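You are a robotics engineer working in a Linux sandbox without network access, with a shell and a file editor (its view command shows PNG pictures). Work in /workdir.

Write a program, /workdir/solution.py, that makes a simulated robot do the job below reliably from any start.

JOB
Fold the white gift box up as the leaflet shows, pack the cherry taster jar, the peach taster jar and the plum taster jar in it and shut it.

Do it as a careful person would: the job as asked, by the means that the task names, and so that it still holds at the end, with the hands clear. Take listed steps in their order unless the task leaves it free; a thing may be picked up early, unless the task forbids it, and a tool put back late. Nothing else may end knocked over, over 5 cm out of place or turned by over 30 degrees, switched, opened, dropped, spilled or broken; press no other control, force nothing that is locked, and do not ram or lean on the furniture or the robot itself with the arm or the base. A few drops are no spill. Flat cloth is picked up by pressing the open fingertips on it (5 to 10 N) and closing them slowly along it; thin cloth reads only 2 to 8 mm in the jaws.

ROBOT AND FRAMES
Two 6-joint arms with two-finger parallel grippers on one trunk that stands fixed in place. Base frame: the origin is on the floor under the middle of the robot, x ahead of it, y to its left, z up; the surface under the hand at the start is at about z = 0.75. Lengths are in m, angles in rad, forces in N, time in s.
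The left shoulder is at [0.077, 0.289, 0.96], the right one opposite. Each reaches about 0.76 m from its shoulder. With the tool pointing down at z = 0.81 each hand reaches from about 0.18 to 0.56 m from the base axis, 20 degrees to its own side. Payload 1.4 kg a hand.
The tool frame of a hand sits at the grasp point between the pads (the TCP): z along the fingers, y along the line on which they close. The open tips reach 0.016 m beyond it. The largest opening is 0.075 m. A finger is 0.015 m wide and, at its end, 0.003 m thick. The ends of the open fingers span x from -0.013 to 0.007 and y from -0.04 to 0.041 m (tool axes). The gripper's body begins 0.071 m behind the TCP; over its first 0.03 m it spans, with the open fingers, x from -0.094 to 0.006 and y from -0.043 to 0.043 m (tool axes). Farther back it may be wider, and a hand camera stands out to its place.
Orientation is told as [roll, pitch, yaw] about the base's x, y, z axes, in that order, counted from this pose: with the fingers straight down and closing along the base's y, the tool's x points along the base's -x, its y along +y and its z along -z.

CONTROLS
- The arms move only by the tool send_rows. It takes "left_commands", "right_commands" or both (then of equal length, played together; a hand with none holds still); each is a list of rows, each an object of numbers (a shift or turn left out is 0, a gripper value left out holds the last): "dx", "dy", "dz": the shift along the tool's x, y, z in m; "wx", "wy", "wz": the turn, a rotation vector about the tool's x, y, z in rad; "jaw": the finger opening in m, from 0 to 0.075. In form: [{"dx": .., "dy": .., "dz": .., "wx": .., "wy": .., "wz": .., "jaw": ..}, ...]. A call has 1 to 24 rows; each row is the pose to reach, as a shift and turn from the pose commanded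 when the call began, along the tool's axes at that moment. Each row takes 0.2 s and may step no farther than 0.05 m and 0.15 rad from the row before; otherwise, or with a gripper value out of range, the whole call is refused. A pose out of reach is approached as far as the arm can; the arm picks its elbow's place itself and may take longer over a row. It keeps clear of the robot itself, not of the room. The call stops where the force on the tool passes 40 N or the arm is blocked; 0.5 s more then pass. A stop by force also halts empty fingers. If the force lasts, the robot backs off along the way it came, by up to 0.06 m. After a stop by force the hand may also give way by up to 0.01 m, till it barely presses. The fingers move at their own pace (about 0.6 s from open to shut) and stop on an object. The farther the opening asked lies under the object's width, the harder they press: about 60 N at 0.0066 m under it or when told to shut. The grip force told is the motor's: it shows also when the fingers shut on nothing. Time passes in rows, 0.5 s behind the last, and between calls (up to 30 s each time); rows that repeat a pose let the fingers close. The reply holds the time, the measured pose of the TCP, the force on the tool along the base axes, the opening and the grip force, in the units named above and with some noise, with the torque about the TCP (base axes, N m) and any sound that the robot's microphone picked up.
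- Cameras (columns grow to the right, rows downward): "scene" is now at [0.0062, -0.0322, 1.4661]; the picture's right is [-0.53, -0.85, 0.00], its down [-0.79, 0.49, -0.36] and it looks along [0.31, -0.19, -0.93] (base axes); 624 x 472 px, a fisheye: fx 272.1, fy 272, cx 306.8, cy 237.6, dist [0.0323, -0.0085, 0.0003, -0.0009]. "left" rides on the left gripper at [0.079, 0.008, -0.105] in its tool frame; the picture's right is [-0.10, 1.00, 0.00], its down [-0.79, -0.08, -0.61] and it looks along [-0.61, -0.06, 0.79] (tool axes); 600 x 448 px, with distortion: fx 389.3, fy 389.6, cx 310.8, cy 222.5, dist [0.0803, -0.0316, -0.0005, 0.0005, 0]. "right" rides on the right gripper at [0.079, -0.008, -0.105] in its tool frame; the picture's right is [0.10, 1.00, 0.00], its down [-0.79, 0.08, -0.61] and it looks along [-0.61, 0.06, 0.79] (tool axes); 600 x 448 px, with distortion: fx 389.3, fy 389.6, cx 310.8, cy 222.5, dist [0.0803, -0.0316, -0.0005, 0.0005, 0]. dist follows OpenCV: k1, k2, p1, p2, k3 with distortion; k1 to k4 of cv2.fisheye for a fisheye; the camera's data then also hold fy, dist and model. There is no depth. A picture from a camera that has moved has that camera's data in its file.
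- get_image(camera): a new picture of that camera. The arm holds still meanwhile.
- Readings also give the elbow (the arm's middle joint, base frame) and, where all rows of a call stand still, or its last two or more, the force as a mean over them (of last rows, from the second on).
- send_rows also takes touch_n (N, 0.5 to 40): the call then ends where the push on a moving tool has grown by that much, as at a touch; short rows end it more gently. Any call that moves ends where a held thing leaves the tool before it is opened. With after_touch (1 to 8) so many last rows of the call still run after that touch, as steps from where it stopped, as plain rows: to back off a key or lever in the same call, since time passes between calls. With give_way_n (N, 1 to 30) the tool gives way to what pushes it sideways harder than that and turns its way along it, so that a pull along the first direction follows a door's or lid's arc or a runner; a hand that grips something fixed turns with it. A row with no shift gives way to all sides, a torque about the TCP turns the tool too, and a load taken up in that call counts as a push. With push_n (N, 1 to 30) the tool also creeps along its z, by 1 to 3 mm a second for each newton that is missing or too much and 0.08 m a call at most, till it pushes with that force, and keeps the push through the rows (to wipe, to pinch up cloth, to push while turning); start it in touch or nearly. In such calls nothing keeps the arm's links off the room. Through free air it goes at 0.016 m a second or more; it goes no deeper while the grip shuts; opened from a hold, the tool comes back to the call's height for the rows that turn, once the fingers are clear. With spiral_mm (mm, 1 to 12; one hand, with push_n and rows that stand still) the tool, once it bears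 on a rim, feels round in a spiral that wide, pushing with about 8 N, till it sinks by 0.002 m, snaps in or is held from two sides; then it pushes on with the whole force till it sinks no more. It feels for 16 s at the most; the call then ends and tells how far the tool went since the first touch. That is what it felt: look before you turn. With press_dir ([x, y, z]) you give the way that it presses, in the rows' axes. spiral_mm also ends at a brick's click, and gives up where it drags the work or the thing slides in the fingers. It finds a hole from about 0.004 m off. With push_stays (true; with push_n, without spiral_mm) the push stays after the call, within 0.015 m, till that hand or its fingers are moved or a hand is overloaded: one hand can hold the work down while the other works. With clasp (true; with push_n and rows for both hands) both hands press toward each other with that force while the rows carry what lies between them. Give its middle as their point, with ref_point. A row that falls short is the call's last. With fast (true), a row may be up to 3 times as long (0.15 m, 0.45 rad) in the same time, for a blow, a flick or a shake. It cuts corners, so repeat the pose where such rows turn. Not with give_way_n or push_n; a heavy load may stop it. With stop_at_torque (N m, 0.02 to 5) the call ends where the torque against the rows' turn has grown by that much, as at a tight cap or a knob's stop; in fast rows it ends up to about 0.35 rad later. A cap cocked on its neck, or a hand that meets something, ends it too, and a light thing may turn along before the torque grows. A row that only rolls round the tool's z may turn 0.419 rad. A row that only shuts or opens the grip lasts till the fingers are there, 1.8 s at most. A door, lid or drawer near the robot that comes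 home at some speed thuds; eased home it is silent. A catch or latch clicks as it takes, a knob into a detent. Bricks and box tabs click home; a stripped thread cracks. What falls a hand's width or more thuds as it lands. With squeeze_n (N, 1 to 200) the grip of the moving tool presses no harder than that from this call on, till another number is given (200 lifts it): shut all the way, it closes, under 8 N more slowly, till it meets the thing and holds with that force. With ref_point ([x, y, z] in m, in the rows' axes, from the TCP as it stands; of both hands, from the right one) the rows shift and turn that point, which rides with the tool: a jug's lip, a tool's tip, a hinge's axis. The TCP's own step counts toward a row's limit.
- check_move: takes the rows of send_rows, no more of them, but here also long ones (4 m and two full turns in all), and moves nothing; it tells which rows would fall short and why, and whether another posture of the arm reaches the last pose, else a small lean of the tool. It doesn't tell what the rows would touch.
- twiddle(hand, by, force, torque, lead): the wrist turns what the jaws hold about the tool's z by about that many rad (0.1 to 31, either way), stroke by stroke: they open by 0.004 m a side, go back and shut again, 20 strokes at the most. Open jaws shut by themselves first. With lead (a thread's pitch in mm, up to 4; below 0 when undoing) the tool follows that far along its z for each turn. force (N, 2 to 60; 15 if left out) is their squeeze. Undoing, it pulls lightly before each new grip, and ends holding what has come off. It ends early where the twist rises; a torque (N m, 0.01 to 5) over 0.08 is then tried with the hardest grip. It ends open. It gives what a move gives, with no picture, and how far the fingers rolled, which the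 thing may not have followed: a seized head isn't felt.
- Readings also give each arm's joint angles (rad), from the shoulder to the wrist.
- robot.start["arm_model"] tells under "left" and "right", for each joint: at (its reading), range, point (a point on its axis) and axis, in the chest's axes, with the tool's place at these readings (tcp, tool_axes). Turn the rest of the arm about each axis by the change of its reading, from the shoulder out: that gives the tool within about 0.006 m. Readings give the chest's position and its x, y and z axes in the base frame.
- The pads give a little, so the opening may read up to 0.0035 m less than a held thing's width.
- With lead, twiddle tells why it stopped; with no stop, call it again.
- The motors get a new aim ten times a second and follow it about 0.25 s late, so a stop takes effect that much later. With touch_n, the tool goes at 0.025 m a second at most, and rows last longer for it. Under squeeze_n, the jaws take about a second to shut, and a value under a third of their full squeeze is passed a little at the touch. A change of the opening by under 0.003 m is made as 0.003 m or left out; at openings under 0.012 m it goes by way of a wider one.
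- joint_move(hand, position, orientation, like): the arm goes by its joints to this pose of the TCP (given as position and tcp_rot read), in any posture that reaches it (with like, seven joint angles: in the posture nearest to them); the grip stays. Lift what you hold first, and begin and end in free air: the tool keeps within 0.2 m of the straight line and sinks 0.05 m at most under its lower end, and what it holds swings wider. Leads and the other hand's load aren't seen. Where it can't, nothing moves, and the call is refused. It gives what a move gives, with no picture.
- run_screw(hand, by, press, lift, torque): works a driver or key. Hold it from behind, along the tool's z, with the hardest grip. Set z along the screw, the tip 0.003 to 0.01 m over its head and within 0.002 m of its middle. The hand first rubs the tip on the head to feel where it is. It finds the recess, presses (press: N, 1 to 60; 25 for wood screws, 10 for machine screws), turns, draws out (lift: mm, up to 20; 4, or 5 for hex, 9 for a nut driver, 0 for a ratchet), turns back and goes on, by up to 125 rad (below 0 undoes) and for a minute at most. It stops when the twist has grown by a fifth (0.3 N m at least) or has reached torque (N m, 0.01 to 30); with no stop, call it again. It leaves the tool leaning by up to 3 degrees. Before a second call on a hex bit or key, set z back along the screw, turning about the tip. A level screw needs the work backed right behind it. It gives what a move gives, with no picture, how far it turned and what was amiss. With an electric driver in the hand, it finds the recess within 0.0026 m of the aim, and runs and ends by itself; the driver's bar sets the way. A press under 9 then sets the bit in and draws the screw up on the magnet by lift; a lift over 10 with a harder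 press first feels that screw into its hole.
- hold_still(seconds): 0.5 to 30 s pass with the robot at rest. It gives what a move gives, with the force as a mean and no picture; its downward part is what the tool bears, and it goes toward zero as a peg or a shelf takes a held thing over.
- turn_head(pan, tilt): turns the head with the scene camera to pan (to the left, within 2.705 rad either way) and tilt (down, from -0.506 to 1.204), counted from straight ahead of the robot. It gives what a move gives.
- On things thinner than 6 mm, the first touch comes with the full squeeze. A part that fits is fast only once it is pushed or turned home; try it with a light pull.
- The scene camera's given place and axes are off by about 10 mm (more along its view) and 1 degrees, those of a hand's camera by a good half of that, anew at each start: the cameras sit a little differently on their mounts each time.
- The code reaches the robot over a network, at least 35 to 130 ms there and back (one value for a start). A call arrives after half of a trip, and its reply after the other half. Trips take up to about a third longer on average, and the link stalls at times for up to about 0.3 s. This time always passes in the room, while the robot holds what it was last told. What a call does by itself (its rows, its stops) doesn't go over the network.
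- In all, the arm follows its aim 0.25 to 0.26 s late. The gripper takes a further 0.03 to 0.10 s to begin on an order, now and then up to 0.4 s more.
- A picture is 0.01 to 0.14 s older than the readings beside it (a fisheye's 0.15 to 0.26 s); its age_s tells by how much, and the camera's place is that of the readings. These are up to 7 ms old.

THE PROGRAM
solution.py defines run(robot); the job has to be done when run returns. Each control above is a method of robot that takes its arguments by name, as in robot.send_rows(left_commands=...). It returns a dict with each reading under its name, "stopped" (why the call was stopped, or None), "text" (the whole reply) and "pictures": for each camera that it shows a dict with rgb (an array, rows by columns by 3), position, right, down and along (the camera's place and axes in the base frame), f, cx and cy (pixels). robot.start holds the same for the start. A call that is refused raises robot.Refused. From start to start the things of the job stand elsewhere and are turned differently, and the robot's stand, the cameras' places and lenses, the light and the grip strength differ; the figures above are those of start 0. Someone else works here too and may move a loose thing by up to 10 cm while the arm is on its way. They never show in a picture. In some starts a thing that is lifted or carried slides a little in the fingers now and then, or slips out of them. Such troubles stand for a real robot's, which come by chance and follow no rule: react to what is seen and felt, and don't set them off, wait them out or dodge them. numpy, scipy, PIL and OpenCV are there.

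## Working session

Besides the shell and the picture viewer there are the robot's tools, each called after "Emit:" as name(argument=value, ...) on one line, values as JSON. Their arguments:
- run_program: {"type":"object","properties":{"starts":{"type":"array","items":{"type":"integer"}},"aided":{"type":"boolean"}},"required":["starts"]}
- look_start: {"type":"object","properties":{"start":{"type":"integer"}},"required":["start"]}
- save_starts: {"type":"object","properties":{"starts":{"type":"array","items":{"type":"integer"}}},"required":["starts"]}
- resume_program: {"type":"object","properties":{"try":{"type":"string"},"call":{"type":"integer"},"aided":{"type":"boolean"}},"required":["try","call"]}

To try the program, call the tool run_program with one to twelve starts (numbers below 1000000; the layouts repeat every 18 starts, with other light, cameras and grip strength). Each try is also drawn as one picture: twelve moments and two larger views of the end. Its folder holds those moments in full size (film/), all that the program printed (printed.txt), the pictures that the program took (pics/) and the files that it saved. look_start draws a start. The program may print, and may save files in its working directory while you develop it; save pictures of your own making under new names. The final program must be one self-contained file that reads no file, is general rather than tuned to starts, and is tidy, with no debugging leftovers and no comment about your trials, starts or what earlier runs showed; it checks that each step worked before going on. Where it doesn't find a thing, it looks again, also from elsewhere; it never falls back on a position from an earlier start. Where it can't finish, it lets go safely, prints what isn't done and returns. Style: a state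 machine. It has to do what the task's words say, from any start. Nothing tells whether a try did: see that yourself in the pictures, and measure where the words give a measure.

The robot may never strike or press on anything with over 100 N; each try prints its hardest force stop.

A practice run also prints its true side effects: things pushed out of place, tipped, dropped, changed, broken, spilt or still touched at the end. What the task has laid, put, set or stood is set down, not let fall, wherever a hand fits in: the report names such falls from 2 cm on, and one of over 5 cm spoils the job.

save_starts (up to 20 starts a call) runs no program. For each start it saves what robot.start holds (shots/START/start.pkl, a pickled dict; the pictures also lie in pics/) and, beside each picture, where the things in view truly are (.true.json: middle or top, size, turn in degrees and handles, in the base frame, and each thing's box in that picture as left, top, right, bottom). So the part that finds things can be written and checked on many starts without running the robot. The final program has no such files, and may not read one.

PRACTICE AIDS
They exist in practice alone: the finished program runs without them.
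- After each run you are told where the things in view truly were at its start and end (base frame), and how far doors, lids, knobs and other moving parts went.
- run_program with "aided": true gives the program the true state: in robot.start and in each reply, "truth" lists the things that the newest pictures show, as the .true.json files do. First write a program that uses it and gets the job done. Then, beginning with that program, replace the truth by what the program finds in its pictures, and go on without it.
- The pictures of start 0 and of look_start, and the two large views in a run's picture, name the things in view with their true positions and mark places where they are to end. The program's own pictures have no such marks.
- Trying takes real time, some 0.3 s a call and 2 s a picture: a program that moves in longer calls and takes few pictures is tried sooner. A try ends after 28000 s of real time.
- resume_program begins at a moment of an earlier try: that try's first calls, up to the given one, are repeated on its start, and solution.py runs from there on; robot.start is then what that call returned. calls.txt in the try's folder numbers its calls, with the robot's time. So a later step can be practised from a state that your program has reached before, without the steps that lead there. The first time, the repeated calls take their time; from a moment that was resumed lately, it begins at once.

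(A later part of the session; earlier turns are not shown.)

```bash
cd /workdir; ls; wc -l src/*.py; cat mk.sh go.sh; cat src/kin.py src/cam.py src/geo.py
```

```text
__pycache__
exp
go.sh
last.sh
mk.sh
old
pics
runs
shots
show.sh
show2.sh
solution.py
src
start0
tools
view
    77 src/cal.py
    58 src/cam.py
   176 src/cell.py
   149 src/dbg.py
   108 src/find.py
   123 src/geo.py
   101 src/jobs.py
   241 src/kin.py
   379 src/motions.py
   196 src/plan.py
   111 src/rig.py
   120 src/rig0.py
   132 src/step.py
   156 src/track.py
  2127 total
#!/bin/bash
# mk.sh experiment.py [checkpoint.pkl]
cd /workdir; cat src/kin.py src/cam.py src/geo.py src/track.py src/find.py src/plan.py src/rig.py src/step.py src/motions.py src/jobs.py src/cal.py src/cell.py src/dbg.py $1 > solution.py
[ -n "$2" ] && python3 -c "
import sys,zlib,base64
print('BLOB=%r'%base64.b64encode(zlib.compress(open('$2','rb').read())).decode())" >> solution.py
python3 -m py_compile solution.py
#!/bin/bash
# go.sh exp run [call]: build with the run's checkpoint (latest if no call)
cd /workdir; d=$(ls -d runs/$2_*|head -1); n=${3:-$(ls $d | grep -o '^cp[0-9]*' | tr -d cp | sort -n | tail -1)}
./mk.sh exp/$1.py $d/cp$n.pkl && echo "$d call $n"
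import re
from functools import cached_property
from itertools import groupby

import numpy as np
import cv2
from scipy.optimize import least_squares
from scipy.spatial.transform import Rotation

MM = 0.001
DEG = np.pi / 180
TABLE = 0.75
DOWN = np.diag([-1.0, 1.0, -1.0])
EX, EY, EZ = np.eye(3)
RANDOM = np.random.default_rng(0)


# ---------------------------------------------------------------- poses (single or stacked)

def norm(v):
    return np.linalg.norm(v, axis=-1)


def unit(v):
    return np.asarray(v, float) / (norm(v)[..., None] + 1e-12)


def vec(*parts):
    return np.stack(np.broadcast_arrays(*parts), -1).astype(float)


def wrap(a):
    return (a + np.pi) % (2 * np.pi) - np.pi


def skew(v):
    return np.cross(np.eye(3), v[..., None, :])


def turn(v):
    """The rotation matrix of a rotation vector."""
    K, a = skew(unit(v)), norm(v)[..., None, None]
    return np.eye(3) + np.sin(a) * K + (1 - np.cos(a)) * (K @ K)


def rotvec(R):
    return Rotation.from_matrix(R).as_rotvec()


def pose(R, p):
    T = np.zeros(np.broadcast_shapes(np.shape(R)[:-2], np.shape(p)[:-1]) + (4, 4))
    T[..., :3, :3], T[..., :3, 3], T[..., 3, 3] = R, p, 1
    return T


def rotate(T, v):
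    return (T[..., :3, :3] @ np.asarray(v, float)[..., None])[..., 0]


def inv(T):
    R = np.swapaxes(T[..., :3, :3], -1, -2)
    return pose(R, -rotate(R, T[..., :3, 3]))


def apply(T, pts):
    """Carry one point, or rows of points, by a pose."""
    if np.ndim(pts) == 1:
        return rotate(T, pts) + T[..., :3, 3]
    return pts @ np.swapaxes(T[..., :3, :3], -1, -2) + T[..., None, :3, 3]


def shifted(T, d):
    return pose(T[..., :3, :3], T[..., :3, 3] + d)


def nudged(T, d):
    """A pose turned about its own origin by d[:3] and shifted by d[3:], both in the base's axes."""
    return pose(turn(d[:3]) @ T[:3, :3], T[:3, 3] + d[3:])


def difference(A, B):
    """The nudge that takes B to A."""
    return np.r_[rotvec(A[:3, :3] @ B[:3, :3].T), A[:3, 3] - B[:3, 3]]


def on_table(x, y, yaw):
    return pose(turn(vec(0, 0, yaw)), vec(x, y, TABLE))


def heading(T):
    return np.arctan2(T[1, 0], T[0, 0])


# ---------------------------------------------------------------- arms

class Chain:
    """Kinematics of one arm: a yaw joint, three pitch joints, a side bend and a roll."""
    LIVE = [0, 1, 3, 4, 5, 6]

    def __init__(self, start, side):
        m = start["arm_model"][side]
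        chest = pose(np.array(start["chest axes"]).T, start["chest position"])
        self.at = np.array(m["at"])[self.LIVE]
        self.lo, self.hi = np.array(m["range"])[self.LIVE].T
        self.point = P = apply(chest, np.array(m["point"])[self.LIVE])
        self.axis = unit(rotate(chest, np.array(m["axis"])[self.LIVE]))
        self.lines = np.stack([np.c_[P, np.ones(6)], np.c_[self.axis, np.zeros(6)]], -1)
        self.twist = pose(skew(self.axis), np.cross(P, self.axis)) - np.diag([0, 0, 0, 1])
        self.tool = chest @ pose(Rotation.from_matrix(np.array(m["tool_axes"]).T).as_matrix(), m["tcp"])
        wrist = P[5] + self.axis[5] * ((P[4] - P[5]) @ self.axis[5])
        self.wrist = apply(inv(self.tool), wrist)
        self.shoulder = norm(P[1, :2] - P[0, :2]), P[1, 2]
        self.links = norm(P[2] - P[1]), norm(P[3] - P[2]), norm(wrist - P[3])
        self.zero = self.angles(self.tool)[0]
        self.sign = np.sign(np.diag(self.angles(self.forward(self.at + 0.02 * np.eye(6))[0])[0] - self.zero))

    def forward(self, q):
        """The tool's pose, and a point and the direction of each joint's axis."""
        a = (q - self.at)[..., None, None]
        joints = np.eye(4) + np.sin(a) * self.twist + (1 - np.cos(a)) * (self.twist @ self.twist)
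        for i in range(1, 6):
            joints[..., i, :, :] = joints[..., i - 1, :, :] @ joints[..., i, :, :]
        lines = joints[..., :3, :] @ self.lines
        return joints[..., 5, :, :] @ self.tool, lines[..., 0], lines[..., 1]

    def angles(self, T):
        """Geometric joint angles for tool poses, and the length of reach left over."""
        R, W = T[..., :3, :3], apply(T, self.wrist)
        dx, dy = W[..., 0] - self.point[0, 0], W[..., 1] - self.point[0, 1]
        yaw = np.arctan2(dy, dx)
        c, s = np.cos(yaw)[..., None], np.sin(yaw)[..., None]
        out, side = R[..., 0, :] * c + R[..., 1, :] * s, R[..., 1, :] * c - R[..., 0, :] * s
        dip = np.arctan2(-R[..., 2, 2], out[..., 2])
        upper, fore, hand = self.links
        r = np.hypot(dx, dy) - hand * np.cos(dip) - self.shoulder[0]
        z = W[..., 2] + hand * np.sin(dip) - self.shoulder[1]
        span, aim = np.hypot(r, z), np.arctan2(-z, r)
        first = aim - np.arccos(np.clip((upper ** 2 + span ** 2 - fore ** 2) / (2 * upper * span), -1, 1))
        second = aim + np.arccos(np.clip((fore ** 2 + span ** 2 - upper ** 2) / (2 * fore * span), -1, 1))
        u = -out * np.sin(dip)[..., None] - R[..., 2, :] * np.cos(dip)[..., None]
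        bend, roll = np.arcsin(np.clip(side[..., 2], -1, 1)), np.arctan2(u[..., 1], u[..., 0])
        return vec(yaw, first, second - first, dip - second, bend, roll), upper + fore - span

    def inverse(self, T):
        """Joint angles for tool poses, and the length of reach left over."""
        g, spare = self.angles(T)
        middle = (self.lo + self.hi) / 2
        return middle + wrap(self.at + self.sign * (g - self.zero) - middle), spare


TIP = np.array([0, 0, 16 * MM])
WIDE = 75 * MM
STIFFNESS = np.array([80.0, 80, 80, 10, 10, 10])


class Arm:
    """One arm: its readings, and how its true pose differs from them."""
    # Joint offsets (6), sag of the four loaded joints (4), lean (2) and shift (3) of the base, camera mount (6).
    USUAL = np.r_[np.zeros(6), 0.0012, 0.001, 0.008, 0.01, 0, -0.019, np.zeros(9)]
    SPREAD = np.r_[0.008, 0.01, 0.01, 0.06, 0.04, 0.04, 0.0007, 0.0007, 0.004, 0.004,
                   0.006, 0.006, 0.02, 0.012, 0.012, 0.012, 0.012, 0.012, 0.004, 0.004, 0.006]
    # What each joint carries, in kg lumped at the joints and at the hand's middle.
    MASSES = np.triu(np.tile([0, 0.6, 1.1, 0.5, 0.5, 0, 1.2], (6, 1)))

    def __init__(self, start, side):
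        self.side, self.chain = side, Chain(start, side)
        self.error = self.USUAL.copy()
        self.read(start)
        self.aim, self.jaw = self.reading, self.gap
        self.lens = View(start["pictures"][side])
        self.nominal_mount = inv(self.reading) @ self.lens.T
        self.astray = self.laden = False

    def read(self, reply):
        s = self.side
        self.reading = pose(Rotation.from_euler("xyz", reply[s + "_tcp_rot"]).as_matrix() @ DOWN, reply[s + "_position"])
        self.gap, self.grip = reply[s + "_finger_gap"], reply[s + "_finger_force"]

    def base(self):
        R, foot = turn(np.r_[self.error[10:12], 0]), self.chain.point[0]
        return pose(R, foot - R @ foot + self.error[12:15])

    def bend(self, q):
        """True joint angles less their readings."""
        T, P, axes = self.chain.forward(q)
        masses = self.MASSES @ np.concatenate([P, apply(T, [-0.038, 0, -0.115])[..., None, :]], -2)
        moments = masses - self.MASSES.sum(1)[:, None] * P
        weight = 9.81 * (moments[..., 0] * axes[..., 1] - moments[..., 1] * axes[..., 0])
        return self.error[:6] + weight * np.r_[0, self.error[6:10], 0]

    def true_joints(self, reading):
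        q = self.chain.inverse(reading)[0]
        return q + self.bend(q)

    def tool_at(self, q):
        return self.base() @ self.chain.forward(q)[0]

    @property
    def q(self):
        return self.true_joints(self.reading)

    @property
    def aims(self):
        return np.r_[self.chain.inverse(self.aim)[0], self.jaw]

    @property
    def tool(self):
        return self.tool_at(self.q)

    @property
    def mount(self):
        return self.nominal_mount @ pose(turn(self.error[15:18]), self.error[18:])

    def camera(self, read):
        """The true pose of the hand's camera, from the pose that comes with a picture."""
        return self.tool_at(self.true_joints(read @ inv(self.nominal_mount))) @ self.mount

    def solve(self, T):
        """True joint angles for true tool poses, and their least distance from a limit (below 0: out of reach)."""
        q, spare = self.chain.inverse(inv(self.base()) @ T)
        return q, np.minimum(self.leeway(q), 10 * spare - 0.05)

    def leeway(self, q):
        offset = self.error[:6]
        return np.minimum(q - self.chain.lo - np.maximum(offset, 0), self.chain.hi + np.minimum(offset, 0) - q).min(-1)

    def levers(self, q):
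        """How each joint moves and turns the fingertips."""
        T, points, axes = self.chain.forward(q)
        return np.concatenate([np.cross(axes, apply(T, TIP)[..., None, :] - points), axes], -1)

    def give(self, q, load):
        """How far the soft joints trail their aims while the fingertips exert a force and a torque."""
        return (self.levers(q) * load[..., None, :]).sum(-1) / STIFFNESS

    def push(self):
        """The force that the fingertips exert, from how far the joints trail their aims."""
        q = self.chain.inverse(self.reading)[0]
        trust = 1 / np.array([0.6, 0.8, 0.6, 0.1, 0.1, 0.1])
        torque = STIFFNESS * (self.chain.inverse(self.aim)[0] - q)
        return np.linalg.lstsq(self.levers(q)[:, :3] * trust[:, None], torque * trust, rcond=None)[0]


# ---------------------------------------------------------------- cameras

class View:
    """A picture with its camera model."""

    def __init__(self, pic):
        self.rgb = pic["rgb"]
        R = np.array([pic["right"], pic["down"], pic["along"]], float).T
        self.T = pose(Rotation.from_matrix(R).as_matrix(), pic["position"])
        self.f = np.array([pic["f"], pic.get("fy", pic["f"])], float)
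        self.c = np.array([pic["cx"], pic["cy"]], float)
        self.k = np.r_[pic.get("dist", []), np.zeros(5)][:5]
        self.fisheye = pic.get("model") == "fisheye"
        self.size = np.array(self.rgb.shape[1::-1])

    def pixels(self, P):
        """Pixels of points given in the camera's own frame."""
        k = self.k
        if self.fisheye:
            r = np.hypot(P[..., 0], P[..., 1]) + 1e-12
            a = np.arctan2(r, P[..., 2])
            s = a * a
            xy = P[..., :2] * (a * (1 + s * (k[0] + s * (k[1] + s * (k[2] + s * k[3])))) / r)[..., None]
        else:
            xy = P[..., :2] / np.maximum(P[..., 2:], 1e-3)
            x, y = xy[..., 0], xy[..., 1]
            s = np.minimum(x * x + y * y, 1.5)
            g = 1 + s * (k[0] + s * (k[1] + s * k[4]))
            xy = np.stack([x * g + 2 * k[2] * x * y + k[3] * (s + 2 * x * x),
                           y * g + k[2] * (s + 2 * y * y) + 2 * k[3] * x * y], -1)
        return xy * self.f + self.c

    def project(self, pts, T=None):
        return self.pixels(apply(inv(self.T if T is None else T), pts))

    def rays(self, px):
        """Unit rays through pixels, in the camera's own frame."""
        px = np.asarray(px, float).reshape(-1, 1, 2)
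        K = np.array([[self.f[0], 0, self.c[0]], [0, self.f[1], self.c[1]], [0, 0, 1]])
        if self.fisheye:
            xy = cv2.fisheye.undistortPoints(px, K, self.k[:4].copy())
        else:
            xy = cv2.undistortPoints(px, K, self.k)
        d = np.c_[xy.reshape(-1, 2), np.ones(len(px))]
        return d / np.linalg.norm(d, axis=1, keepdims=True)

    def on_level(self, px, z, T=None):
        """Where the rays through pixels meet the level z."""
        T = self.T if T is None else T
        d = self.rays(px) @ T[:3, :3].T
        return T[:3, 3] + d * ((z - T[2, 3]) / d[:, 2])[:, None]

    def sample(self, pts, img=None, T=None):
        """The picture's values at a 2-d array of points."""
        px = self.project(pts, T).astype(np.float32)
        return cv2.remap(self.rgb if img is None else img, px[..., 0], px[..., 1], cv2.INTER_LINEAR)


# ---------------------------------------------------------------- the box

CARD = 3 * MM
CREASE = 1.9  # N m to be asked for per metre of crease


class Panel:
    """One panel of the flat blank: its outline, and the crease that joins it to its parent."""

    def __init__(self, name, parent, pivot, out, outline, creases):
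        self.name, self.parent = name, parent
        self.pivot = np.r_[np.array(pivot) * MM, CARD / 2]
        self.out = np.r_[out, 0.0]
        self.axis = np.cross(self.out, EZ)
        self.outline = np.array(outline, float) * MM
        self.creases = creases
        self.moment = CREASE * np.ptp(self.outline @ self.axis[:2])
        hull = cv2.convexHull(self.outline.astype(np.float32))[:, 0]
        along = np.roll(hull, -1, 0) - hull
        self.normals = unit(np.c_[along[:, 1], -along[:, 0]]).astype(np.float32)
        self.offsets = (self.normals * hull).sum(1)

    def beyond(self, pts):
        """How far points (3 by n) of the flat frame lie outside the outline."""
        return (self.normals @ pts[:2] - self.offsets[:, None]).max(0)


def make_panels():
    """The mailer's blank; x runs along the front wall, y toward the lid, sizes in millimetres."""
    def both(half):
        return half + [(-x, y) for x, y in half[::-1]]

    def flip(outline, sx, sy=1):
        return [(sx * x, sy * y) for x, y in outline]

    ear = [(90.5, 54.3), (133, 54.3), (137.2, 58.5), (137.2, 94.4), (112.3, 108.7), (90.5, 110.3)]
    wing = [(82.5, 114.5), (90, 116), (99, 119.5), (108, 125.3), (117, 133.5), (125, 143.5), (133.7, 156.5),
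            (133.7, 186.8), (82.5, 205)]
    inner = [(160.8, -48.7), (219.8, -45.7), (219.8, -9), (222.8, -9), (222.8, 9), (219.8, 9), (219.8, 45.7), (160.8, 48.7)]
    notch = [(90.5, -51.5), (90.5, -112.4), (10.5, -112.4), (7.4, -105), (0.1, -101.9)]
    tuck = [(77.4, 211.4), (77.4, 245.5), (74.6, 256), (66.9, 263.7), (56.4, 266.5)]
    panels = [Panel("floor", None, (0, 0), (1, 0), both([(93.3, -51.5), (93.3, 51.5)]), (0, 1, 2, 3)),
              Panel("front", "floor", (0, -51.5), (0, -1), both(notch), (0, 8, 9)),
              Panel("back", "floor", (0, 51.5), (0, 1), both([(90.5, 51.5), (90.5, 112.4)]), (0, 1, 2, 3)),
              Panel("lid", "back", (0, 112.4), (0, 1), both([(82.5, 112.4), (82.5, 211.4)]), (0, 1, 2, 3)),
              Panel("tuck", "lid", (0, 211.4), (0, 1), both(tuck), (9,))]
    for s in (1, -1):
        out = (s, 0)
        panels += [
            Panel(("front ear", s), "front", (89.6 * s, 0), out, flip(ear, s, -1), (5,)),
            Panel(("back ear", s), "back", (89.6 * s, 0), out, flip(ear, s), (5,)),
            Panel(("wing", s), "lid", (81.6 * s, 0), out, flip(wing, s), (8,)),
            Panel(("outer", s), "floor", (93.3 * s, 0), out,
                  flip([(93.3, -52.8), (154.3, -52.8), (154.3, 52.8), (93.3, 52.8)], s), (1, 3)),
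            Panel(("top", s), ("outer", s), (154.3 * s, 0), out,
                  flip([(154.3, -49), (160.8, -49), (160.8, 49), (154.3, 49)], s), (1, 3)),
            Panel(("inner", s), ("top", s), (160.8 * s, 0), out, flip(inner, s), (7,))]
    return panels


PANELS = make_panels()
INDEX = {p.name: i for i, p in enumerate(PANELS)}
CREASE_AXES = np.array([p.axis for p in PANELS])


class Box:
    """The pose of the box's floor, the angle of every crease, and where these carry each panel."""

    def __init__(self, T, angles=None):
        self.T = T
        self.angles = np.zeros(len(PANELS)) if angles is None else np.array(angles, float)
        frames = [T]
        for p, R in zip(PANELS[1:], turn(CREASE_AXES * self.angles[:, None])[1:]):
            frames.append(frames[INDEX[p.parent]] @ pose(R, p.pivot - R @ p.pivot))
        self.frames = np.array(frames)

    def __getitem__(self, name):
        return self.angles[INDEX[name]] / DEG

    def folded(self, changes):
        angles = self.angles.copy()
        for name, degrees in changes.items():
            angles[INDEX[name]] = degrees * DEG
        return Box(self.T, angles)

    def at(self, T):
        return Box(T, self.angles)

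    def spot(self, name, x, y, z):
        """Where a point of a panel is, given in millimetres on the flat blank; z is 0 on its outer face."""
        return rotate(self.frames[INDEX[name]], vec(x, y, z) * MM) + self.frames[INDEX[name], :3, 3]

    def corners(self):
        return [apply(F, np.c_[p.outline, np.zeros(len(p.outline))]) for p, F in zip(PANELS, self.frames)]

    def seat(self):
        """Where the floor lies when it is pressed flat on the table."""
        normal = self.T[:3, 2]
        level = turn(unit(np.cross(normal, EZ)) * np.arccos(min(normal[2], 1))) @ self.T[:3, :3]
        low = np.array([0, -np.sign(self.T[2, 1]) * 51.5 * MM, 0])
        return on_table(*(apply(self.T, low) - level @ low)[:2], heading(level))

    def flat(self, name="floor"):
        """The box in the frame of its seat, with one panel lying on the table."""
        return self.at(inv(self.frames[INDEX[name]]) @ self.T)

    def local(self):
        return self.at(inv(self.seat()) @ self.T)

    @cached_property
    def raised(self):
        return [(p, F) for p, F, corners in zip(PANELS, inv(self.frames).astype(np.float32), self.corners()) if corners[:, 2].max() > CARD]

    def distance(self, pts, touched=(), free=False):
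        """How far points (3 by n) in the seat's frame are from the table and from every raised panel."""
        nearest = pts[2] - np.float32(CARD / 2)
        for p, F in self.raised:
            flat = F[:3, :3] @ pts + F[:3, 3:]
            gap = np.hypot(np.maximum(p.beyond(flat), 0), flat[2] - CARD / 2)
            nearest = np.minimum(nearest, gap + free if p.name in touched else gap)
        return nearest - CARD / 2
```

```bash
cd /workdir; cat src/track.py src/find.py
```

```text
# ---------------------------------------------------------------- following the box in pictures

def edge_samples(step=5 * MM):
    """Points along the panels' outlines: panel, place, outward normal and whether the edge is cut."""
    rows = []
    for k, p in enumerate(PANELS):
        corners = p.outline
        sense = np.sign(cv2.contourArea(corners.astype(np.float32), True))
        for i, (a, b) in enumerate(zip(corners, np.roll(corners, -1, 0))):
            length = np.linalg.norm(b - a)
            n = int(length / step + 0.2)
            for t in (np.arange(n) + 0.5) / max(n, 1):
                rows.append((k, *(a + t * (b - a)), *(sense * np.array([b[1] - a[1], a[0] - b[0]]) / length), i not in p.creases))
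    rows = np.array(rows, float)
    return rows[:, 0].astype(int), rows[:, 1:3], rows[:, 3:5], rows[:, 5] > 0


def lineage():
    """Which creases move which panel."""
    moves = np.zeros((len(PANELS), len(PANELS)), bool)
    for k, p in enumerate(PANELS[1:], 1):
        moves[k] = moves[INDEX[p.parent]]
        moves[k, k] = True
    return moves


EDGE_PANEL, EDGE_POINT, EDGE_NORMAL, EDGE_CUT = edge_samples()
MOVES = lineage()


def first_hit(frames, eye, pts):
    """For rays from the eye through points: the nearest panel met, and how far along (1 is at the point)."""
    nearest, which = np.full(len(pts), np.inf), np.full(len(pts), -1)
    for k, (p, F) in enumerate(zip(PANELS, frames)):
        origin, rays = (eye - F[:3, 3]) @ F[:3, :3], (pts - eye) @ F[:3, :3]
        level = CARD if origin[2] > CARD / 2 else 0.0
        t = (level - origin[2]) / np.where(abs(rays[:, 2]) < 1e-9, 1e-9, rays[:, 2])
        hit = (t > 0) & (t < nearest) & (p.beyond((origin + rays * t[:, None]).T) < 0)
        nearest[hit], which[hit] = t[hit], k
    return nearest, which


def visible_edges(box, view, T):
    """The edge points that a camera at T should show: panel, place, outward direction, and contrast class."""
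    frames = box.frames
    eye = T[:3, 3]
    R, p = frames[EDGE_PANEL, :3, :3], frames[EDGE_PANEL, :3, 3]
    height = ((eye - p) * R[:, :, 2]).sum(1) - CARD / 2
    X = np.einsum("nij,nj->ni", R, np.c_[EDGE_POINT, CARD * (height > 0)]) + p
    N = np.einsum("nij,nj->ni", R[:, :, :2], EDGE_NORMAL)
    to_eye = eye - X
    distance = np.linalg.norm(to_eye, axis=1)
    px = view.project(X, T)
    ok = (px > 4).all(1) & (px < view.size - 5).all(1) & (to_eye @ T[:3, 2] < -0.5 * distance * (not view.fisheye) - 0.02)
    ok[ok] = first_hit(frames, eye, X[ok] - N[ok] * 0.3 * MM)[0] > 1 - 2.5 * MM / distance[ok]
    k, X, N, cut, distance, height = EDGE_PANEL[ok], X[ok], N[ok], EDGE_CUT[ok], distance[ok], height[ok]
    facing = ((eye - X) * N).sum(1) / distance
    sideways = N + (X - eye) / distance[:, None] * facing[:, None]
    sideways /= np.linalg.norm(sideways, axis=1, keepdims=True) + 1e-9
    behind = first_hit(frames, eye, X + sideways * 2.5 * MM)[1]
    broad = abs(height) / distance > 0.15
    strong = broad & ((behind < 0) | (cut & (facing > 0.3)))
    return k[strong], X[strong], N[strong], np.cross(frames[k[strong], :3, 2], N[strong])


class Sight:
    """A picture made ready for finding the card's edges."""

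    def __init__(self, view, T, balls):
        self.view, self.T = view, T
        rgb = cv2.GaussianBlur(view.rgb.astype(np.float32), (0, 0), 0.7)
        self.pale = np.log(rgb[..., 2] + 12)
        self.hidden = np.zeros(self.pale.shape, np.float32)
        centres = apply(inv(T), balls[:, :3])
        ring = np.linspace(0, 2 * np.pi, 12, endpoint=False)
        for c, r in zip(centres, balls[:, 3] + 3 * MM):
            if c[2] > 0.3 * norm(c) and norm(c) > 1.2 * r:
                u = unit(np.cross(c, EX))
                rim = c + r * (np.outer(np.cos(ring), u) + np.outer(np.sin(ring), np.cross(unit(c), u)))
                cv2.fillConvexPoly(self.hidden, np.clip(view.pixels(rim), -2000, 2000).astype(np.int32), 1)

    def profiles(self, px, normals, offsets):
        """How much each place along the normals looks like the end of a white face."""
        at = (px[:, None] + normals[:, None] * offsets[:, None]).astype(np.float32)
        step = normals[:, None].astype(np.float32) * 0.8
        grab = lambda img, p: cv2.remap(img, p[..., 0], p[..., 1], cv2.INTER_LINEAR, borderMode=cv2.BORDER_REPLICATE)
        drop = grab(self.pale, at - step) - grab(self.pale, at + step)
        peak = (drop >= np.roll(drop, 1, 1)) & (drop > np.roll(drop, -1, 1))
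        peak[:, [0, -1]] = False
        return np.clip((drop - 0.05) / 0.15, 0, 1) * peak * (grab(self.hidden, at) < 0.5)


def skew_rows(G, X):
    """Rows of the Jacobian for a small turn about the origin and a shift."""
    return np.c_[np.cross(X, G), G]


def fit(box, sights, pose_sd, angle_sd, camera_sd, reach=(24, 12, 6, 3, 2)):
    """Fit the box and the cameras' poses to the edges in some pictures, each held to its prior by a spread."""
    n = len(PANELS)
    sd = np.r_[pose_sd, angle_sd, np.concatenate(camera_sd)] + 1e-7
    x = np.zeros(len(sd))

    def state(x):
        eyes = [nudged(sight.T, c) for sight, c in zip(sights, x[6 + n:].reshape(-1, 6))]
        return Box(nudged(box.T, x[:6]), box.angles + x[6:6 + n]), eyes

    for span in reach:
        now, eyes = state(x)
        frames = now.frames
        pivots = np.array([apply(F, p.pivot) for F, p in zip(frames, PANELS)])
        axes = np.array([F[:3, :3] @ p.axis for F, p in zip(frames, PANELS)])
        offsets = np.arange(-2 * span - 1, 2 * span + 1.1, 0.25 if span < 4 else 0.5)
        rows, votes, panels = [], [], []
        for i, (sight, T) in enumerate(zip(sights, eyes)):
            k, X, N, along = visible_edges(now, sight.view, T)
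            if not len(k):
                continue
            px = sight.view.project(X, T)
            D = np.stack([sight.view.project(X + e * 1e-4, T) - px for e in np.eye(3)], -1) / 1e-4
            tangent = np.einsum("nij,nj->ni", D, along)
            normals = np.c_[tangent[:, 1], -tangent[:, 0]] / (np.linalg.norm(tangent, axis=1, keepdims=True) + 1e-9)
            G = np.einsum("ni,nij->nj", normals, D)
            sign = np.sign((G * N).sum(1))[:, None]
            normals, G = normals * sign, G * sign
            J = np.zeros((len(k), len(x)))
            J[:, :6] = skew_rows(G, X - now.T[:3, 3])
            J[:, 6:6 + n] = (np.cross(axes[None], X[:, None] - pivots[None]) * G[:, None]).sum(2) * MOVES[k]
            J[:, 6 + n + 6 * i:12 + n + 6 * i] = -skew_rows(G, X - T[:3, 3])
            seen = sight.hidden[px[:, 1].astype(int), px[:, 0].astype(int)] < 0.5
            rows.append(J[seen] * sd)
            votes.append(sight.profiles(px, normals, offsets)[seen])
            panels.append(k[seen])
        if not rows:
            return None
        J, V, k = np.vstack(rows), np.vstack(votes), np.concatenate(panels)
        step = np.zeros(len(x))
        for width in span * np.array([1, 1, 0.8, 0.6, 0.5, 0.4, 0.4]):
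            w = V * np.exp(-0.5 * ((offsets - (J @ step)[:, None]) / width) ** 2)
            total = w.sum(1)
            weight = total / (total + 0.15) / (1.5 ** 2 + width ** 2)
            H = (J.T * weight) @ J + np.eye(len(x))
            step = np.linalg.solve(H, J.T @ (weight * (w @ offsets) / (total + 1e-9)) - x / sd)
        x = x + step * sd
    now, eyes = state(x)
    matched = total > 0.3
    return Fit(now, eyes, np.linalg.inv(H) * np.outer(sd, sd), np.bincount(k, minlength=n), np.bincount(k[matched], minlength=n))


class Fit:
    def __init__(self, box, cameras, cov, expected, found):
        self.box, self.cameras, self.cov, self.expected, self.found = box, cameras, cov, expected, found
        self.sd = np.sqrt(np.diag(cov))
        self.share = found.sum() / max(expected.sum(), 1)


# ---------------------------------------------------------------- finding things from above

def path_samples(corners, step=5 * MM):
    """Points along an anticlockwise path, and its outward normals."""
    points, normals = [], []
    for a, b in zip(np.array(corners[:-1], float), np.array(corners[1:], float)):
        t = np.arange(step / 2, norm(b - a), step) / norm(b - a)
        points += list(a + t[:, None] * (b - a))
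        normals += [unit([b[1] - a[1], a[0] - b[0]])] * len(t)
    return np.array(points), np.array(normals)


def blank_outline():
    beside = np.c_[EDGE_POINT + 4 * MM * EDGE_NORMAL].T
    free = np.min([p.beyond(beside) for p in PANELS], 0) > 0
    return EDGE_POINT[free], EDGE_NORMAL[free]


TRAY = np.array([120, 260, 11]) * MM
LEAFLET = np.array([420, 200, 270]) * MM
BLANK_OUTLINE = blank_outline()
TRAY_OUTLINE = path_samples(TRAY[:2] / 2 * [(-1, -1), (1, -1), (1, 1), (-1, 1), (-1, -1)])
LEAFLET_FOOT = path_samples([(0.08, 0.23), (0, 0.21), (0, -0.21), (0.08, -0.23)])
TABLE_CORNER = path_samples([(0, 0.9), (0, 0), (0.55, 0)], 10 * MM)


class Plan:
    """A picture laid out on a level, as if seen from straight above."""
    STEP = 4 * MM
    XS, YS = np.arange(0.05, 1.0, STEP), np.arange(-0.7, 0.8, STEP)

    def __init__(self, sight, height):
        grid = vec(self.XS[:, None], self.YS, TABLE + height)
        self.red, self.green, self.blue = np.log(np.moveaxis(sight.view.sample(grid, T=sight.T), -1, 0) + np.float32(8))
        self.clear = sight.view.sample(grid, 1 - sight.hidden, sight.T)

    def match(self, feature, contrast, outline, yaws, blur=1.0, allowed=None):
        """The best place of an outline within which a feature is higher than outside, and the share that fits."""
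        smooth = cv2.GaussianBlur(feature, (0, 0), blur)
        slope = np.array(np.gradient(smooth)) * 2.5 * blur
        slope *= self.clear / np.maximum(np.hypot(*slope), contrast)
        size = 2 * int(norm(outline[0]).max() / self.STEP) + 5
        best = -1, None
        for yaw in yaws:
            points, normals = (v @ turn(yaw * EZ)[:2, :2].T for v in outline)
            kernels = np.zeros((size, size, 2), np.float32)
            np.add.at(kernels, tuple((points / self.STEP + size // 2).round().astype(int).T), -normals / len(points))
            score = sum(cv2.filter2D(slope[i], -1, kernels[..., i], borderType=cv2.BORDER_CONSTANT) for i in (0, 1))
            if allowed is not None:
                score *= allowed
            i, j = np.unravel_index(score.argmax(), score.shape)
            if score[i, j] > best[0]:
                best = score[i, j], on_table(self.XS[i], self.YS[j], yaw)
        return best


def find_blank(sight):
    plan = Plan(sight, CARD)
    return plan.match(plan.blue, 0.15, BLANK_OUTLINE, np.arange(-180, 180, 2.5) * DEG, 1.3)


def find_tray(sight):
    plan = Plan(sight, TRAY[2])
    return plan.match(plan.red - plan.green, 0.25, TRAY_OUTLINE, np.arange(-90, 90, 2.5) * DEG)


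def find_table(sight):
    """The table's near right corner; the table lies along its x and y."""
    plan = Plan(sight, 0)
    plan.clear[plan.XS < 0.215] *= 0.3
    return plan.match(plan.red - plan.blue, 0.25, TABLE_CORNER, np.arange(-60, 60, 1.5) * DEG, 2)


def find_leaflet(sight, table):
    """The middle of the leaflet's foot; the leaflet leans along its x."""
    plan = Plan(sight, 0)
    depth = apply(inv(table), vec(plan.XS[:, None], plan.YS, TABLE))[..., 0]
    return plan.match(plan.blue, 0.25, LEAFLET_FOOT, heading(table) + np.arange(-30, 31, 1.5) * DEG, 1.3, (depth > 0.3) & (depth < 0.7))


JAR_RADIUS, JAR_HEIGHT = 21 * MM, 38 * MM
# How much darker than its white label each jar's lid is, in the logarithms of red, green and blue.
LIDS = {"cherry": (0.4, 1.15, 1.15), "peach": (0.0, 0.35, 1.1), "plum": (0.65, 1.0, 0.75)}


def find_jar(sight, name, around, span):
    """The foot of the standing jar with this lid, within a span of a place on the level it stands on, and how clearly it shows."""
    step = max(MM, span / 130)
    axis = np.arange(-span, span, step)
    grid = around + vec(axis[:, None], axis, JAR_HEIGHT)
    colour = np.log(sight.view.sample(grid, T=sight.T) + np.float32(8))
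    reach = int(JAR_RADIUS / step)
    clear = cv2.erode(sight.view.sample(grid, 1 - sight.hidden, sight.T), np.ones((reach, reach)), borderValue=0) > 0.5
    patch = vec(*np.ogrid[-reach:reach + 1, -reach:reach + 1]) * step / MM
    tint, best = unit(LIDS[name]).astype(np.float32), (0, around)
    mean = lambda mask: cv2.filter2D(colour, -1, mask / np.float32(mask.sum()))
    for yaw in np.arange(0, 180, 15) * DEG:
        along, across = np.moveaxis(patch @ turn(yaw * EZ)[:2, :2], -1, 0)
        label, lid = mean((abs(along) < 14.5) & (abs(across) < 6)), norm(patch) < 19
        darker = np.array([label - mean(lid & (s * across > 7) & (t * along > 0)) for s in (1, -1) for t in (1, -1)])
        depth = darker @ tint
        score = (depth - 2.5 * norm(darker - depth[..., None] * tint)).mean(0) - 1.5 * depth.std(0)
        i, j = np.unravel_index((score * clear).argmax(), score.shape)
        if score[i, j] * clear[i, j] > best[0]:
            best = score[i, j], grid[i, j] - JAR_HEIGHT * EZ
    return best
```

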